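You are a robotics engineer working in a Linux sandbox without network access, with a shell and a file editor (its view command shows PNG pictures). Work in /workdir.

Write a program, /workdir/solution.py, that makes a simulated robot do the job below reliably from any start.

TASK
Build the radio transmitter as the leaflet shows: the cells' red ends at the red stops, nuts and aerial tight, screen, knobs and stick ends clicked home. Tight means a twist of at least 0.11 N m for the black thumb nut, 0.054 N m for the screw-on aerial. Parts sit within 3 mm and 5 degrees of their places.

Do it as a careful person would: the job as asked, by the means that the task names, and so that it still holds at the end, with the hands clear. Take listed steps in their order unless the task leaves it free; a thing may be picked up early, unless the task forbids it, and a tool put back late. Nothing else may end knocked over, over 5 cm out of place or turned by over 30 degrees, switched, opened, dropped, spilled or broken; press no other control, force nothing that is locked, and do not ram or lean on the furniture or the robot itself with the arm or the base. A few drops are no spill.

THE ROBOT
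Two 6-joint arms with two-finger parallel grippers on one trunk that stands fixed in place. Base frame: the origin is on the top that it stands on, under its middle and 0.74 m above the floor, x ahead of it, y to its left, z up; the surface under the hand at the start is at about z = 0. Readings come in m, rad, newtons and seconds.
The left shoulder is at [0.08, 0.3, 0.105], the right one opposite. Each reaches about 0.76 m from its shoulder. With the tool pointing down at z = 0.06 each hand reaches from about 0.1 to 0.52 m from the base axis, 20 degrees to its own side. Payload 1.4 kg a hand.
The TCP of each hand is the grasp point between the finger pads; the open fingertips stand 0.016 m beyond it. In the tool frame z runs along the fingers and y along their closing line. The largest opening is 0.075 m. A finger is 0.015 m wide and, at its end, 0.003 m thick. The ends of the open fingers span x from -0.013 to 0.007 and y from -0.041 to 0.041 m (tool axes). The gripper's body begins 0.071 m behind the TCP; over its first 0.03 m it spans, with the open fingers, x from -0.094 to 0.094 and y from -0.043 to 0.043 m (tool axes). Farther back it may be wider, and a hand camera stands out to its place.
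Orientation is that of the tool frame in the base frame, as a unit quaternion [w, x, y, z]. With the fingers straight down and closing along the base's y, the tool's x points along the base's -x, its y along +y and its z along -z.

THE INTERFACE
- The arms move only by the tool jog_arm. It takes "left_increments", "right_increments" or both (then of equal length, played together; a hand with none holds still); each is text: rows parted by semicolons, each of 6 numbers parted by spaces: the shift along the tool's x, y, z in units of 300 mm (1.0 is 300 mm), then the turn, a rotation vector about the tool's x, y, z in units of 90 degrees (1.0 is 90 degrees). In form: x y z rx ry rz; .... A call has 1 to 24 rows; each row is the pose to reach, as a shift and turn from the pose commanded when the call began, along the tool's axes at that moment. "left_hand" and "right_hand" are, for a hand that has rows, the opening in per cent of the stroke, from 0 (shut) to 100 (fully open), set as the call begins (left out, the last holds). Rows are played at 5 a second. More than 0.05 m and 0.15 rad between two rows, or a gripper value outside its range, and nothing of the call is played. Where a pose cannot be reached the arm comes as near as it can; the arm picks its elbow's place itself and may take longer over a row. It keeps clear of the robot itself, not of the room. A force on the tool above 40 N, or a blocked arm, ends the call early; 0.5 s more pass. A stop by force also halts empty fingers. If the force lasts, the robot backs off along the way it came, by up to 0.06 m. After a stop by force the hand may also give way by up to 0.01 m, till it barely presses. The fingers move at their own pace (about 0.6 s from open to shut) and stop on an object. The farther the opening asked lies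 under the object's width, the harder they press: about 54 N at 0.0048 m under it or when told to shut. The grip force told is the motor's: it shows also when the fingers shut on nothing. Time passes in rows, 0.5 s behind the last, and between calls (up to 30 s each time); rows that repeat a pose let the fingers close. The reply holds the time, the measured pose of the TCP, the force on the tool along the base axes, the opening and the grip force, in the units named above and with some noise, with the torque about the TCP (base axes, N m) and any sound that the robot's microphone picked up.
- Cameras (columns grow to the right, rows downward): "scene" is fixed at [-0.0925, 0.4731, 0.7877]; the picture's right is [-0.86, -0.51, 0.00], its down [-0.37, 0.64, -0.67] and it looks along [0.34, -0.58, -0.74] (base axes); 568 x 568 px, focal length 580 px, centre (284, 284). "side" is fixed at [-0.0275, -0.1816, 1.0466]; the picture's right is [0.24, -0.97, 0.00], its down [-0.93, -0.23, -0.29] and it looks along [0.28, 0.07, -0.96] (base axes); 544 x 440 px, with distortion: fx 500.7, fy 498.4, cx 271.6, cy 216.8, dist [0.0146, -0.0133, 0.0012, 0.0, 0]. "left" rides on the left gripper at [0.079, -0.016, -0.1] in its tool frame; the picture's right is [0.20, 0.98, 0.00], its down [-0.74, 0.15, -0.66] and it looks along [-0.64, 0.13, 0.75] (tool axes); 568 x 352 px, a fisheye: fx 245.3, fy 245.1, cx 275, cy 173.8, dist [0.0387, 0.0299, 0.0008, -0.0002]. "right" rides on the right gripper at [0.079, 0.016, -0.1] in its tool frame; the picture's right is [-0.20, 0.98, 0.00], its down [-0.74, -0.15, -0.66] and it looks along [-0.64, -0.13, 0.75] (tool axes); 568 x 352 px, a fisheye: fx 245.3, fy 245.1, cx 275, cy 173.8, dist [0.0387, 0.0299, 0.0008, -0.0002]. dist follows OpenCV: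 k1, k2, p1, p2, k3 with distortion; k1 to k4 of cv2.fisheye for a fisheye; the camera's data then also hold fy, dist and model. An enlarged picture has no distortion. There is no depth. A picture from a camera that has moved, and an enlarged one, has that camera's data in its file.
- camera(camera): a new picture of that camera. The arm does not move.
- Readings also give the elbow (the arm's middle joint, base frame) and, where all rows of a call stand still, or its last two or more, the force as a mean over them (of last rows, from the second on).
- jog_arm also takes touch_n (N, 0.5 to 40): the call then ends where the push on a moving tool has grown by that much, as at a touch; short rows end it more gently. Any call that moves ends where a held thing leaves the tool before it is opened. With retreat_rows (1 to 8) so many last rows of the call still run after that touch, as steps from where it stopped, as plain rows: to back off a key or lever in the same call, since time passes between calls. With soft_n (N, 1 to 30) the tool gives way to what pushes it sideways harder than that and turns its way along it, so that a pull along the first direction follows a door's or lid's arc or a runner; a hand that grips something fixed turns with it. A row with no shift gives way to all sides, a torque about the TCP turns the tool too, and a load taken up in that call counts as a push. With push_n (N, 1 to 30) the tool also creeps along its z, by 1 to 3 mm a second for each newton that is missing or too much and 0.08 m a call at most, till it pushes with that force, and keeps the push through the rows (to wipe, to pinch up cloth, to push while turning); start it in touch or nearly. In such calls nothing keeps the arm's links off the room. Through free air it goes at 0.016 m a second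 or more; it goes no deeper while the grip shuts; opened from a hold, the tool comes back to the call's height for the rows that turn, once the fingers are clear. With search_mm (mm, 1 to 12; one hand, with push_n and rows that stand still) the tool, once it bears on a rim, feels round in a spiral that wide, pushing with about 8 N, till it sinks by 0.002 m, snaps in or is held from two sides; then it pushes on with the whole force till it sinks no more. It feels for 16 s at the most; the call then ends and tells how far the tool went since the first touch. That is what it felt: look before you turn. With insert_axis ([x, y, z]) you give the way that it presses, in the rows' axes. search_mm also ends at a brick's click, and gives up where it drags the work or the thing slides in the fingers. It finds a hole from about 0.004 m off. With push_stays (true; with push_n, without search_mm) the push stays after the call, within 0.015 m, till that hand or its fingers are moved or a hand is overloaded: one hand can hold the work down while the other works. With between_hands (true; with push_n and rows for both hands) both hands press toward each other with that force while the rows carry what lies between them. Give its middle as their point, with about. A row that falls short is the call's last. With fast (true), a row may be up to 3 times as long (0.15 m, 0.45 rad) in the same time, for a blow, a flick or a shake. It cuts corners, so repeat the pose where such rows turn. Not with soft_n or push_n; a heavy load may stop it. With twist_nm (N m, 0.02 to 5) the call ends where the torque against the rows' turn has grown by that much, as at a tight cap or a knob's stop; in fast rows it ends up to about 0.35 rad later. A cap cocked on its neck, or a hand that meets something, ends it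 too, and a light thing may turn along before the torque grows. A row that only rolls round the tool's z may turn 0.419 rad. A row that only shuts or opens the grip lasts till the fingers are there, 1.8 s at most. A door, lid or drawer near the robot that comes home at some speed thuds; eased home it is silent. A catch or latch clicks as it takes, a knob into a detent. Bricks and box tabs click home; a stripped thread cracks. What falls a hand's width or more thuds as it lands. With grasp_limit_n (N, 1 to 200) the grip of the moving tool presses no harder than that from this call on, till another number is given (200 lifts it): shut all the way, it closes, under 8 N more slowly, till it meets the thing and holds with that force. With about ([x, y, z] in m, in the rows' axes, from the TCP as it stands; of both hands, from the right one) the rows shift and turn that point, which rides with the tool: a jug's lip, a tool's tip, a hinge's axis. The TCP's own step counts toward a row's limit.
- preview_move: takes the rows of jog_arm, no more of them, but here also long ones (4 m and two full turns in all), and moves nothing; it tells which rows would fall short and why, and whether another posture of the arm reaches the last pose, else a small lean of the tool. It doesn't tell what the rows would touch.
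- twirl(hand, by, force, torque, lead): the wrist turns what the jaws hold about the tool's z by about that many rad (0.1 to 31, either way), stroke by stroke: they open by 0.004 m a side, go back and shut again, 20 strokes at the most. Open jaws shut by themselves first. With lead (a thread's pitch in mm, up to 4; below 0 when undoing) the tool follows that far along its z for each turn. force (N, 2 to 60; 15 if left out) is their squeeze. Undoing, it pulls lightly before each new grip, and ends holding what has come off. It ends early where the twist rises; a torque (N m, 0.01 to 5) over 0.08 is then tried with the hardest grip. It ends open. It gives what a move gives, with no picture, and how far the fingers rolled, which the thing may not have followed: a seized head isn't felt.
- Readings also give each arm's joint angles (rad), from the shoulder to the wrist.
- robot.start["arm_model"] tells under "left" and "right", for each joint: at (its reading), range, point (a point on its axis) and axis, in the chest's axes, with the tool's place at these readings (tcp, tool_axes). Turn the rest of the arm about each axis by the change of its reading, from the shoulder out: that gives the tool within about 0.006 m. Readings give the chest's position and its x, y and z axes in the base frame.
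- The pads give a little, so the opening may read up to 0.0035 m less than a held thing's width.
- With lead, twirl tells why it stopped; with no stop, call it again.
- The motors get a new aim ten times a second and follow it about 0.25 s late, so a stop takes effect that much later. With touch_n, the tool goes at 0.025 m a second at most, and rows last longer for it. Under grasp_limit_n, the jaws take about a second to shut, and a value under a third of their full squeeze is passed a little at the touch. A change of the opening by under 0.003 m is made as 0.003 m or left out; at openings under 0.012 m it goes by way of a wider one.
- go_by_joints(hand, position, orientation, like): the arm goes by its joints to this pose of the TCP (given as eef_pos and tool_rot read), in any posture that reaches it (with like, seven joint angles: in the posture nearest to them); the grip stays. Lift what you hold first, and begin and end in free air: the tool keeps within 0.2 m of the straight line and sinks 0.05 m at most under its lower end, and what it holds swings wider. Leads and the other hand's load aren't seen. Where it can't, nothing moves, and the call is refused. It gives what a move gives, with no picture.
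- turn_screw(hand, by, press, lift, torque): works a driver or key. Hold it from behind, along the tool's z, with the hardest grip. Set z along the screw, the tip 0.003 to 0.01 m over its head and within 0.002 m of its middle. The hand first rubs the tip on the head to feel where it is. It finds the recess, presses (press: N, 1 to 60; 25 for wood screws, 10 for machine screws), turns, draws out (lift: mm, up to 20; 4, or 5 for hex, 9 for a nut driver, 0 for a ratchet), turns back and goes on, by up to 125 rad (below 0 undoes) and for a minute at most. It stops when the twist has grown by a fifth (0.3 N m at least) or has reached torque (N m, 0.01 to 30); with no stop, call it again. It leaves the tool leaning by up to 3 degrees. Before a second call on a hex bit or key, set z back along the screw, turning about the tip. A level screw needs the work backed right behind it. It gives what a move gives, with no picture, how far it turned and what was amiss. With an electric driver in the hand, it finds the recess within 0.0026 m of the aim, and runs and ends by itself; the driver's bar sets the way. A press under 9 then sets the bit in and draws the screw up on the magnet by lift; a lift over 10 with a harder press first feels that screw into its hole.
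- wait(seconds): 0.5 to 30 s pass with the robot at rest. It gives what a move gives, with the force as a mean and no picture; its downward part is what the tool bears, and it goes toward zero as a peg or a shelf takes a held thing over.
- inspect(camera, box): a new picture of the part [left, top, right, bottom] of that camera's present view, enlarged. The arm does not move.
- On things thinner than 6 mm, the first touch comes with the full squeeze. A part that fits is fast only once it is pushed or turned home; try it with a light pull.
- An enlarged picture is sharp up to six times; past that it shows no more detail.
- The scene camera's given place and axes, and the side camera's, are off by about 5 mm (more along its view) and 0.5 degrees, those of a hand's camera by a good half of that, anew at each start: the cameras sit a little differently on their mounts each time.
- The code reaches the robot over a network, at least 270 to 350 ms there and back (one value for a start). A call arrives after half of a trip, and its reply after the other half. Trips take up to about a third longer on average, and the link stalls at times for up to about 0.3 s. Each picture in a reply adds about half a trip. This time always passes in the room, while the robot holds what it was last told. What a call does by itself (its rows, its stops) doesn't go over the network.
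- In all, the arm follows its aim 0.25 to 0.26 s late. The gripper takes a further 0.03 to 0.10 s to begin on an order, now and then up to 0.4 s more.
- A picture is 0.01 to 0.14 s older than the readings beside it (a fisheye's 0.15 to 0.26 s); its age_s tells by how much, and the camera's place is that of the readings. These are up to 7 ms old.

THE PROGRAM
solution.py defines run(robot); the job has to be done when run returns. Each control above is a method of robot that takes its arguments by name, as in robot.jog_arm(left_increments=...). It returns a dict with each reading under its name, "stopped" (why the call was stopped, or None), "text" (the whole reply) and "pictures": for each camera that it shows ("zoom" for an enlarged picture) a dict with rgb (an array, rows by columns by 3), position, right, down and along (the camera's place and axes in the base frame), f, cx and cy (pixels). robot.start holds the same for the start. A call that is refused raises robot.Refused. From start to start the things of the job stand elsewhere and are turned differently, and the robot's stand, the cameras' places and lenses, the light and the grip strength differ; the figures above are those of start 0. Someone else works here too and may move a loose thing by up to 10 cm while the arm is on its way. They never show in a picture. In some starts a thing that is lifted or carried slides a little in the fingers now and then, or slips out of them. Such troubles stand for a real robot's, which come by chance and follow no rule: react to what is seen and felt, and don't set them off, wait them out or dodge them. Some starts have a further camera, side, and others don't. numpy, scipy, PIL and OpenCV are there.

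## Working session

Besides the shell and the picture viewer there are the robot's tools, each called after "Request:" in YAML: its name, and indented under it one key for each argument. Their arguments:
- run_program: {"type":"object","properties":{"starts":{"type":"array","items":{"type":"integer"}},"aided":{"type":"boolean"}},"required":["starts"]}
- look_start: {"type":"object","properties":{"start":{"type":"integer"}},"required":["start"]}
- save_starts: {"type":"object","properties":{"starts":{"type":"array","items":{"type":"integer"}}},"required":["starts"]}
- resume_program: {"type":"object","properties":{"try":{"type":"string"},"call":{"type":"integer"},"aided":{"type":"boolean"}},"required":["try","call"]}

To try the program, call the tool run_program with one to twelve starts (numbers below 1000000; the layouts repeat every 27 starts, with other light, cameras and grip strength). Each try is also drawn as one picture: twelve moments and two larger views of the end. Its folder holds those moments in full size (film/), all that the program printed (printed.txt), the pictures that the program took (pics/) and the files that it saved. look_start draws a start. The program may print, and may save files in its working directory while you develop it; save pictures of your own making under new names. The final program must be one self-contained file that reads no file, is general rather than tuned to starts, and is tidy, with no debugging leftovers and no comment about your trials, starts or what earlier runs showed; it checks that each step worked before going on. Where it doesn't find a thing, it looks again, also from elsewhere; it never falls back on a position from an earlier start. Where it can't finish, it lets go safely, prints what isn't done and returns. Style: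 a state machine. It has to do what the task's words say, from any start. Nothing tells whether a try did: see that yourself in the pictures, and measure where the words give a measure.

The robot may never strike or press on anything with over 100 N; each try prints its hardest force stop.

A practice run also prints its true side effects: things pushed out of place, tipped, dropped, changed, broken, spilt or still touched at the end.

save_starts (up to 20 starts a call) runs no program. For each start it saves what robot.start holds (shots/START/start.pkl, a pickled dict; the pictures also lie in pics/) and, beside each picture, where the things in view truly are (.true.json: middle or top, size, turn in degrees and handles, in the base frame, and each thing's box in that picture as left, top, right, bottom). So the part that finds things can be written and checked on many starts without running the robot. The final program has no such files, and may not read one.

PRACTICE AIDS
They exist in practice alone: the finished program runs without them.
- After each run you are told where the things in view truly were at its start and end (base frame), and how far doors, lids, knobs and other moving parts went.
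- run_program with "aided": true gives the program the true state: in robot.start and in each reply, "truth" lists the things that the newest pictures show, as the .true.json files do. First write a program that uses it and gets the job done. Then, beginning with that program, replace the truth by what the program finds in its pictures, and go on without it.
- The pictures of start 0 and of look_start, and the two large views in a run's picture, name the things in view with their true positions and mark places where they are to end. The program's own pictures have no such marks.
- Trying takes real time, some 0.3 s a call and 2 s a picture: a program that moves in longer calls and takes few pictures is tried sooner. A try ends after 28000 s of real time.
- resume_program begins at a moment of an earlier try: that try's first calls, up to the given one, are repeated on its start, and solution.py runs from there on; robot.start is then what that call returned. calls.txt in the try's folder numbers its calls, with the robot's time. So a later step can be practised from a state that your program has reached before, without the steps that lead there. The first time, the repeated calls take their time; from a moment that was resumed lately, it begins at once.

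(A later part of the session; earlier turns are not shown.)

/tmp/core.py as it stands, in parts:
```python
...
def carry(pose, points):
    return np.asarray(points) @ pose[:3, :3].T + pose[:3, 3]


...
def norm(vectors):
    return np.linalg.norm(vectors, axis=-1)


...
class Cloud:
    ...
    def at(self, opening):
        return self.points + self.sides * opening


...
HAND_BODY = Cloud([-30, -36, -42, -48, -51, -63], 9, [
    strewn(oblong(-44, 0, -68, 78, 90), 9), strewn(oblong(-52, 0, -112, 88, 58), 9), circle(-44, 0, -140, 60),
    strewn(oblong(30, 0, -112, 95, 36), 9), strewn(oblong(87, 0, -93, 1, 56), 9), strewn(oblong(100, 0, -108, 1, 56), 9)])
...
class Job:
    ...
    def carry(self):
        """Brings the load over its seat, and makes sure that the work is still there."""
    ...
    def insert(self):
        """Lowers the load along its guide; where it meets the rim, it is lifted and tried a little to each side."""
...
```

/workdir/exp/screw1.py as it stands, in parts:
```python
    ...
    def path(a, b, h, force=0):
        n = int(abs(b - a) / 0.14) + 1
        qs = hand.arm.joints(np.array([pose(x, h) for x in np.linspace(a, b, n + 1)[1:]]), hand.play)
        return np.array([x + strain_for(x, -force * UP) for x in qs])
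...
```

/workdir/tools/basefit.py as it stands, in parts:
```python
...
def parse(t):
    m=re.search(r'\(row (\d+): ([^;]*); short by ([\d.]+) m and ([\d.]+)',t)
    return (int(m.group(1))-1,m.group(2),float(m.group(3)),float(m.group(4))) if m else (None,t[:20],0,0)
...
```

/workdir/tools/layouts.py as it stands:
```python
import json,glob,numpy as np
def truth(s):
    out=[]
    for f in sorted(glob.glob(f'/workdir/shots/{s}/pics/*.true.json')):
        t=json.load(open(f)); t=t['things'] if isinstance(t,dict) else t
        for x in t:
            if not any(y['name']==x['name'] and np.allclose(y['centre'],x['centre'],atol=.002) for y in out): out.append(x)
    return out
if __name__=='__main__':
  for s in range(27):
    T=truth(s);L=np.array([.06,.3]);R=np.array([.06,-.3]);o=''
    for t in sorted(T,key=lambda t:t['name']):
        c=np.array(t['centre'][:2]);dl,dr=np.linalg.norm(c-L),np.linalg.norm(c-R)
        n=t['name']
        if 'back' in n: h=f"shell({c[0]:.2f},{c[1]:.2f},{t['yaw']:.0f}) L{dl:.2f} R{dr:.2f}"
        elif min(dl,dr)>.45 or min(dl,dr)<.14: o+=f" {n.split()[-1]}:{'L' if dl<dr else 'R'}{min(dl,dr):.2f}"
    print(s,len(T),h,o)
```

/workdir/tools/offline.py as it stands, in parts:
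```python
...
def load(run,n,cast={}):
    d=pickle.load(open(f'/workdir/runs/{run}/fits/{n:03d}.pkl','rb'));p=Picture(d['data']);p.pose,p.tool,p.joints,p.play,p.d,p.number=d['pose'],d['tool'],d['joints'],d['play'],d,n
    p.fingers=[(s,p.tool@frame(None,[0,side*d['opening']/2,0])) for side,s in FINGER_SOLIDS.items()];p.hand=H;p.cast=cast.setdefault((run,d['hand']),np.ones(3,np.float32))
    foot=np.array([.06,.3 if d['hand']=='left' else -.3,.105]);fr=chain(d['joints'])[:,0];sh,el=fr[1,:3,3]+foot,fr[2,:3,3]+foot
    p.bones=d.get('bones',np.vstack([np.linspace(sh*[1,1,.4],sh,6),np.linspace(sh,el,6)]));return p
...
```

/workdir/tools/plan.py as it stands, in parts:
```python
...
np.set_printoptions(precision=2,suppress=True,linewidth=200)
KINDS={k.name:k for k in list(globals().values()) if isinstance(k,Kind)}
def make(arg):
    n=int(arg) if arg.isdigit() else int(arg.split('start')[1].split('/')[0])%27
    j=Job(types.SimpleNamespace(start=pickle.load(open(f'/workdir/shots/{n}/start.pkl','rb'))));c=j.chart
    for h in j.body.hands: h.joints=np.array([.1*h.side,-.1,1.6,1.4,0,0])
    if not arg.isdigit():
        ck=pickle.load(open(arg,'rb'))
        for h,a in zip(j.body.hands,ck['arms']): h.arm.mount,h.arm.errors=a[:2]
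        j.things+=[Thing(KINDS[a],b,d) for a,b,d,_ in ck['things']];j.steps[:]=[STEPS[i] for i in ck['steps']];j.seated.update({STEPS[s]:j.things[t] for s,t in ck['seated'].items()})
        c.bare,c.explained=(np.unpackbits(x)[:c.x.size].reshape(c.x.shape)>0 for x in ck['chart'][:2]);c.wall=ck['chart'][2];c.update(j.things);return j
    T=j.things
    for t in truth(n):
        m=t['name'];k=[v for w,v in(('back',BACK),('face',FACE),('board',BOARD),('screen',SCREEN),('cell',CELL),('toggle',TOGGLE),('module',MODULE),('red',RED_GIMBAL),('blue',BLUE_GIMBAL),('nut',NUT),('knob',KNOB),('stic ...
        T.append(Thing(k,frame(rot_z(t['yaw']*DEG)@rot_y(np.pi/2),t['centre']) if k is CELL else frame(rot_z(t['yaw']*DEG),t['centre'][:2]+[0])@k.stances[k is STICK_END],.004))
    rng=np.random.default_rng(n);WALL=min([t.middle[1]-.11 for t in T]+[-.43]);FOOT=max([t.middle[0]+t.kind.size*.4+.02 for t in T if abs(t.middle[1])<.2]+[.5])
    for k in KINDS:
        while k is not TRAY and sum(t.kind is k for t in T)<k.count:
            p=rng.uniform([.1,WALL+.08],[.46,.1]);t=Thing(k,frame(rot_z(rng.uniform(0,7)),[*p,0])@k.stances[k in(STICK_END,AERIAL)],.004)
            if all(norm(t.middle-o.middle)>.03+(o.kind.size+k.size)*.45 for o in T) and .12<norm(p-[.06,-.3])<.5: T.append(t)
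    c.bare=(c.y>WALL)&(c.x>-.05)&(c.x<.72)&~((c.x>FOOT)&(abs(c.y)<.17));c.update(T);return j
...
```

```bash
cd /workdir; export OMP_NUM_THREADS=1 OPENBLAS_NUM_THREADS=1; sed -i 's/^KINDS={k.name/NAMED={k.name/; s/Thing(KINDS\[a\]/Thing(NAMED[a]/' tools/plan.py; python tools/cands.py
```

```text
5 38 {'bite': 23, 'room': 251, 'body': 69, 'ends': 39}
1 43 {'bite': 25, 'room': 249, 'body': 87, 'ends': 15, 'own': 1}
16 6 {'room': 302, 'body': 68, 'ends': 28, 'bite': 10, 'own': 6}
19 15 {'room': 293, 'body': 75, 'bite': 15, 'ends': 20, 'own': 2}
17 64 {'body': 74, 'room': 260, 'ends': 21, 'own': 1}
23 65 {'body': 62, 'room': 262, 'ends': 31}
```

Request:
run_program:
  starts: [5]
  aided: true

```text
start 5: the program ran to its end; ended at 86 s after 241 calls; force stops 0; side effects: none; picture: runs/023_start5/film.png
truly, at the start (base frame, m): transmitter back shell middle [0.291, 0.153, 0.026], turned -90.0 degrees; transmitter face shell middle [0.353, 0.354, 0.019], turned -3.0 degrees; main board middle [0.135, 0.506, 0.019], turned 3.0 degrees; radio module middle [0.322, -0.193, 0.023], turned 100.0 degrees; red stick gimbal middle [0.41, 0.593, 0.025], turned -19.0 degrees; toggle unit middle [0.193, 0.051, 0.026], turned 130.0 degrees; green round cell middle [0.105, 0.004, 0.009], turned -117.0 degrees; blue stick gimbal middle [0.354, 0.497, 0.025], turned 141.0 degrees; toggle unit middle [0.277, -0.13, 0.026], turned -137.0 degrees; green round cell middle [0.232, -0.128, 0.009], turned -14.0 degrees; display screen middle [0.357, -0.037, 0.01], turned 159.0 degrees; black thumb nut middle [0.474, -0.127, 0.009], turned -51.0 degrees; silver stick end middle [0.12, -0.061, 0.007], turned 21.0 degrees; yellow knob middle [0.456, 0.0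, 0.008], turned -85.0 degrees; black thumb nut middle [0.395, -0.127, 0.009], turned -112.0 degrees; silver stick end middle [0.111, -0.235, 0.007], turned -67.0 degrees
truly, at the end (base frame, m): transmitter back shell middle [0.291, 0.153, 0.026], turned -90.0 degrees; transmitter face shell middle [0.353, 0.354, 0.019], turned -3.0 degrees; main board middle [0.135, 0.506, 0.019], turned 3.0 degrees; radio module middle [0.322, -0.193, 0.023], turned 100.0 degrees; red stick gimbal middle [0.41, 0.593, 0.025], turned -19.0 degrees; toggle unit middle [0.193, 0.051, 0.026], turned 130.0 degrees; green round cell middle [0.105, 0.004, 0.009], turned -117.0 degrees; blue stick gimbal middle [0.354, 0.497, 0.025], turned 141.0 degrees; toggle unit middle [0.277, -0.13, 0.026], turned -137.0 degrees; green round cell middle [0.232, -0.128, 0.009], turned -14.0 degrees; display screen middle [0.357, -0.037, 0.01], turned 159.0 degrees; black thumb nut middle [0.474, -0.127, 0.009], turned -51.0 degrees; silver stick end middle [0.12, -0.061, 0.007], turned 21.0 degrees; yellow knob middle [0.456, 0.0, 0.008], turned -85.0 degrees; black thumb nut middle [0.395, -0.127, 0.009], turned -112.0 degrees; silver stick end middle [0.111, -0.235, 0.007], turned -67.0 degrees
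```

```bash
cd /workdir; export OMP_NUM_THREADS=1 OPENBLAS_NUM_THREADS=1; cat > /tmp/t.py <<'E'
import sys;sys.path.insert(0,'/workdir/tools')
from basefit import *
C=pickle.load(open('/workdir/runs/023_start5/oracle.pkl','rb'))
for c in C:
    k,why,_,_=parse(c['text']);c['m']=-c['offs'][-1] if k is None else -c['offs'][k-1] if k>1 else -99;c['why']=why[-4:]
    W=carry(c['tool'],HAND_BODY.at(c['op']));cam=HAND_BODY.points[:,0]>.015;d=norm(W-[.06,-.3,.095])*1e3;c['f']=d[~cam].min(),d[cam].min()
for n in (5,1,16,19,17,23):
    L=sorted([c for c in C if c['n']==n],key=lambda c:-c['m']);print(n,len(L),'ok',sum(c['m']>=0 for c in L))
    for c in L[:9]: print('   m%3d %s sw%3d ti%3d le%3d fl%3d own%3.0f bite%4.1f hand%3.0f cam%3.0f %s'%(c['m'],c['hand'][0],c['swing'],c['tilt'],c['lean'],c['flip'],c['own']*1e3,c['bite'],*c['f'],c['why']),c['q'])
A=np.array([[c['m'],*c['f'],c['hand']=='left'] for c in C if c['m']>-50])
for l in(0,1):
  B=A[A[:,3]==l]
  for lo in range(35,85,5):
    m=(B[:,1]>=lo)&(B[:,1]<lo+5)
    if m.any(): print(l,lo,m.sum(),np.percentile(B[m,0],[10,50,90]))
E
python /tmp/t.py
```

```text
5 38 ok 1
   m  3 r sw 25 ti 13 le 30 fl  0 own 50 bite 0.9 hand 67 cam104 body [ 0.01 -0.02  2.55  1.17 -0.2   0.75]
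   m -3 r sw-25 ti-25 le  0 fl180 own 57 bite 0.5 hand 75 cam 74 body [ 0.69 -0.19  2.5   1.18 -0.29 -0.9 ]
   m -3 r sw  0 ti 25 le  0 fl  0 own 45 bite 0.9 hand 66 cam127 body [ 0.37 -0.23  2.55  1.28  0.01  1.54]
   m -3 r sw 25 ti 13 le 20 fl  0 own 43 bite 1.2 hand 61 cam102 body [ 0.14 -0.19  2.58  1.17 -0.13  0.89]
   m -6 r sw 25 ti 25 le  0 fl  0 own 56 bite 0.5 hand 76 cam126 body [ 0.6  -0.17  2.5   1.26  0.09  1.35]
   m -9 r sw-25 ti-13 le 30 fl180 own 46 bite 0.9 hand 96 cam 86 body [ 1.15  0.14  2.38  1.21 -0.   -0.45]
   m -9 r sw  0 ti-25 le  0 fl180 own 59 bite 0.9 hand 78 cam105 body [ 0.91 -0.16  2.49  1.22 -0.22 -1.11]
   m-12 l sw-25 ti 13 le-48 fl  0 own338 bite 1.2 hand 73 cam177 body [-1.37  0.57  1.71  0.04  0.34 -0.02]
   m-12 l sw-25 ti 13 le-38 fl  0 own317 bite 0.9 hand 59 cam165 body [-1.37  0.67  1.44  0.39  0.33  0.04]
1 43 ok 8
   m  9 r sw 25 ti 25 le  0 fl  0 own 60 bite 0.5 hand 80 cam133 body [ 0.47 -0.16  2.5   1.26  0.05  1.44]
   m  6 r sw-25 ti-25 le  0 fl180 own 51 bite 0.5 hand 81 cam 63 body [ 0.56 -0.18  2.5   1.16 -0.32 -0.8 ]
   m  6 r sw  0 ti-25 le  0 fl180 own 66 bite 0.9 hand 83 cam 97 body [ 0.77 -0.13  2.47  1.2  -0.25 -1.02]
   m  3 l sw-25 ti 13 le-48 fl  0 own327 bite 1.2 hand 79 cam188 body [-1.31  0.63  1.59  0.19  0.54  0.21]
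   m  3 r sw-25 ti-13 le 30 fl180 own 44 bite 0.9 hand105 cam 89 body [ 0.98  0.17  2.34  1.22 -0.04 -0.4 ]
   m  3 r sw  0 ti 25 le  0 fl  0 own 43 bite 0.9 hand 63 cam133 body [ 0.25 -0.24  2.56  1.28 -0.04  1.64]
   m  0 l sw-25 ti 13 le-38 fl  0 own305 bite 0.9 hand 62 cam175 body [-1.33  0.74  1.29  0.56  0.49  0.29]
   m  0 r sw 25 ti 13 le 30 fl  0 own 47 bite 0.9 hand 63 cam104 body [-0.13 -0.06  2.58  1.16 -0.24  0.83]
   m -3 l sw  0 ti 13 le-48 fl  0 own344 bite 1.3 hand 81 cam174 body [-1.39  0.53  1.78 -0.03  0.16 -0.18]
16 6 ok 1
   m  3 r sw 25 ti-25 le  0 fl180 own 51 bite 0.5 hand 68 cam 78 body [-0.03 -0.2   2.52  1.2  -0.27 -0.94]
   m -6 r sw 25 ti-13 le 30 fl180 own 44 bite 0.9 hand 89 cam 82 body [ 0.45  0.12  2.41  1.2   0.01 -0.47]
   m-12 l sw 25 ti  0 le-48 fl  0 own296 bite 3.1 hand 52 cam165  arm [-1.3   0.98  0.92  0.67  0.69  0.78]
   m-12 r sw  0 ti-13 le 30 fl180 own 28 bite 1.1 hand 97 cam 76 body [ 0.17  0.14  2.39  1.2  -0.07 -0.33]
   m-12 r sw 25 ti-13 le 20 fl180 own 43 bite 1.2 hand 79 cam 70 body [ 0.37 -0.07  2.48  1.17 -0.03 -0.53]
   m-18 r sw 25 ti-13 le  0 fl180 own 41 bite 2.7 hand 59 cam 58 body [ 0.13 -0.42  2.6   1.13 -0.17 -0.74]
19 15 ok 9
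   m 27 r sw-25 ti  0 le 30 fl180 own 28 bite 3.5 hand104 cam 74 reac [-0.31  0.12  2.39  1.16 -0.13  0.23]
   m 27 r sw-25 ti 13 le 20 fl180 own 48 bite 1.2 hand 96 cam 77 reac [-0.11 -0.    2.42  1.16  0.04  0.51]
   m 27 r sw-25 ti 13 le 30 fl180 own 52 bite 0.9 hand104 cam 93 reac [-0.18  0.17  2.34  1.21 -0.01  0.45]
   m 27 r sw  0 ti 13 le 20 fl180 own 25 bite 1.4 hand104 cam 66 reac [0.12 0.   2.41 1.15 0.11 0.33]
   m 27 r sw  0 ti 13 le 30 fl180 own 36 bite 1.1 hand112 cam 87 reac [0.08 0.19 2.33 1.21 0.08 0.3 ]
   m 21 r sw-25 ti 25 le  0 fl180 own 65 bite 0.5 hand 83 cam 77 body [ 0.25 -0.15  2.48  1.17  0.29  0.88]
   m 12 r sw-25 ti 13 le  0 fl180 own 48 bite 2.7 hand 75 cam 56 body [ 0.1  -0.35  2.56  1.09  0.18  0.69]
   m  3 r sw  0 ti  0 le 30 fl180 own 33 bite 3.5 hand114 cam 81 body [-0.06  0.16  2.35  1.18 -0.04  0.07]
   m  0 r sw 25 ti-13 le 30 fl180 own 37 bite 0.9 hand111 cam 88 body [ 0.06  0.19  2.33  1.21 -0.07 -0.32]
17 64 ok 32
   m 27 r sw-25 ti-25 le 20 fl180 own 70 bite 3.8 hand 88 cam109 reac [ 0.19  0.08  2.39  1.25 -0.07 -0.83]
   m 27 r sw-25 ti-25 le 30 fl180 own 77 bite 3.4 hand 93 cam117 reac [ 0.3   0.21  2.35  1.28 -0.01 -0.75]
   m 27 r sw 25 ti 25 le 30 fl  0 own 71 bite 3.4 hand 88 cam124 reac [-0.61  0.17  2.39  1.26 -0.06  0.84]
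   m 24 r sw  0 ti-25 le 30 fl180 own 70 bite 3.8 hand 86 cam126 body [ 0.58  0.15  2.42  1.25  0.09 -0.88]
   m 21 l sw  0 ti 25 le-48 fl  0 own298 bite 3.4 hand 87 cam151  arm [-1.26  1.02  0.91  0.5   0.68  0.07]
   m 21 r sw  0 ti-25 le 20 fl180 own 66 bite 4.0 hand 83 cam125 body [ 0.45  0.03  2.44  1.24  0.02 -0.99]
   m 21 r sw 25 ti 25 le 20 fl  0 own 67 bite 3.8 hand 84 cam121 body [-0.49  0.05  2.42  1.25  0.01  0.94]
   m 18 l sw 25 ti 25 le-48 fl  0 own338 bite 3.2 hand 72 cam124 body [-1.32  0.8   1.36  0.09  0.31 -0.33]
   m 18 r sw-25 ti-13 le 20 fl180 own 62 bite 4.0 hand 79 cam 87 body [ 0.31 -0.07  2.46  1.18  0.02 -0.65]
23 65 ok 31
   m 27 r sw-25 ti-25 le 30 fl180 own 73 bite 3.4 hand 90 cam117 reac [ 0.29  0.2   2.37  1.27  0.01 -0.77]
   m 27 r sw 25 ti 25 le 30 fl  0 own 71 bite 3.4 hand 88 cam120 reac [-0.63  0.18  2.38  1.27 -0.03  0.81]
   m 21 r sw-25 ti-25 le 20 fl180 own 67 bite 3.8 hand 85 cam111 body [ 0.17  0.06  2.41  1.25 -0.05 -0.86]
   m 21 r sw  0 ti-25 le 30 fl180 own 66 bite 3.8 hand 82 cam125 body [ 0.57  0.13  2.45  1.25  0.1  -0.89]
   m 21 r sw 25 ti 13 le 30 fl  0 own 62 bite 4.0 hand 79 cam 96 body [-0.73  0.06  2.45  1.2  -0.11  0.63]
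   m 21 r sw 25 ti 25 le 20 fl  0 own 66 bite 3.8 hand 83 cam116 body [-0.51  0.05  2.42  1.25  0.03  0.9 ]
   m 18 l sw  0 ti 25 le-48 fl  0 own298 bite 3.4 hand 83 cam144  arm [-1.27  1.03  0.89  0.5   0.66  0.04]
   m 18 r sw  0 ti-25 le 20 fl180 own 61 bite 4.0 hand 80 cam126 body [ 0.44  0.    2.47  1.24  0.04 -1.01]
   m 18 r sw 25 ti  0 le 38 fl  0 own 37 bite 4.0 hand 79 cam 77 body [-0.92  0.13  2.46  1.18 -0.24  0.34]
0 40 2 [-18. -18. -18.]
0 45 16 [-24.  -19.5 -15. ]
0 50 12 [-18.  -12.   -9.3]
0 55 20 [-21.6  -9.   -5.7]
0 60 24 [-15.  -3.   0.]
0 65 18 [-18.    0.    6.9]
0 70 16 [-4.5  9.  12. ]
0 75 28 [-18.  12.  18.]
0 80 15 [-15.  15.  21.]
1 45 3 [-27.6 -18.  -10.8]
1 50 8 [-23.7 -15.   -7.2]
1 55 5 [-30.  -12.   -5.4]
1 60 4 [-15.   -7.5   6.3]
1 65 4 [-20.1  -9.    6.3]
1 70 8 [-18.   -6.   15.9]
1 75 2 [-15.9  -7.5   0.9]
1 80 2 [-0.9  7.5 15.9]
```

```bash
cd /workdir; ls; wc -l src/*; cat tools/build.sh; free -m
```

```text
__pycache__
cands.pkl
exp
hard.pkl
pics
runs
shots
solution.py
src
start0
tools
view
      0 src/__pycache__
     95 src/a_head.py
    165 src/b_shapes.py
    264 src/c_parts.py
    157 src/d_vision.py
    206 src/e_arm.py
    123 src/f_world.py
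    197 src/g_hand.py
    203 src/h_plan.py
    212 src/i_look.py
    192 src/j_find.py
    617 src/m_job.py
    169 src/z_dev.py
   2600 total
#!/bin/bash
# build.sh [extra files]: final = src/[a-y]_*.py only
cd /workdir; cat src/[a-y]_*.py "$@" > solution.py; python -m py_compile solution.py && wc -l solution.py
               total        used        free      shared  buff/cache   available
Mem:            3984         372        3467          13         386        3611
Swap:              0           0           0wc: src/__pycache__: Is a directory
```

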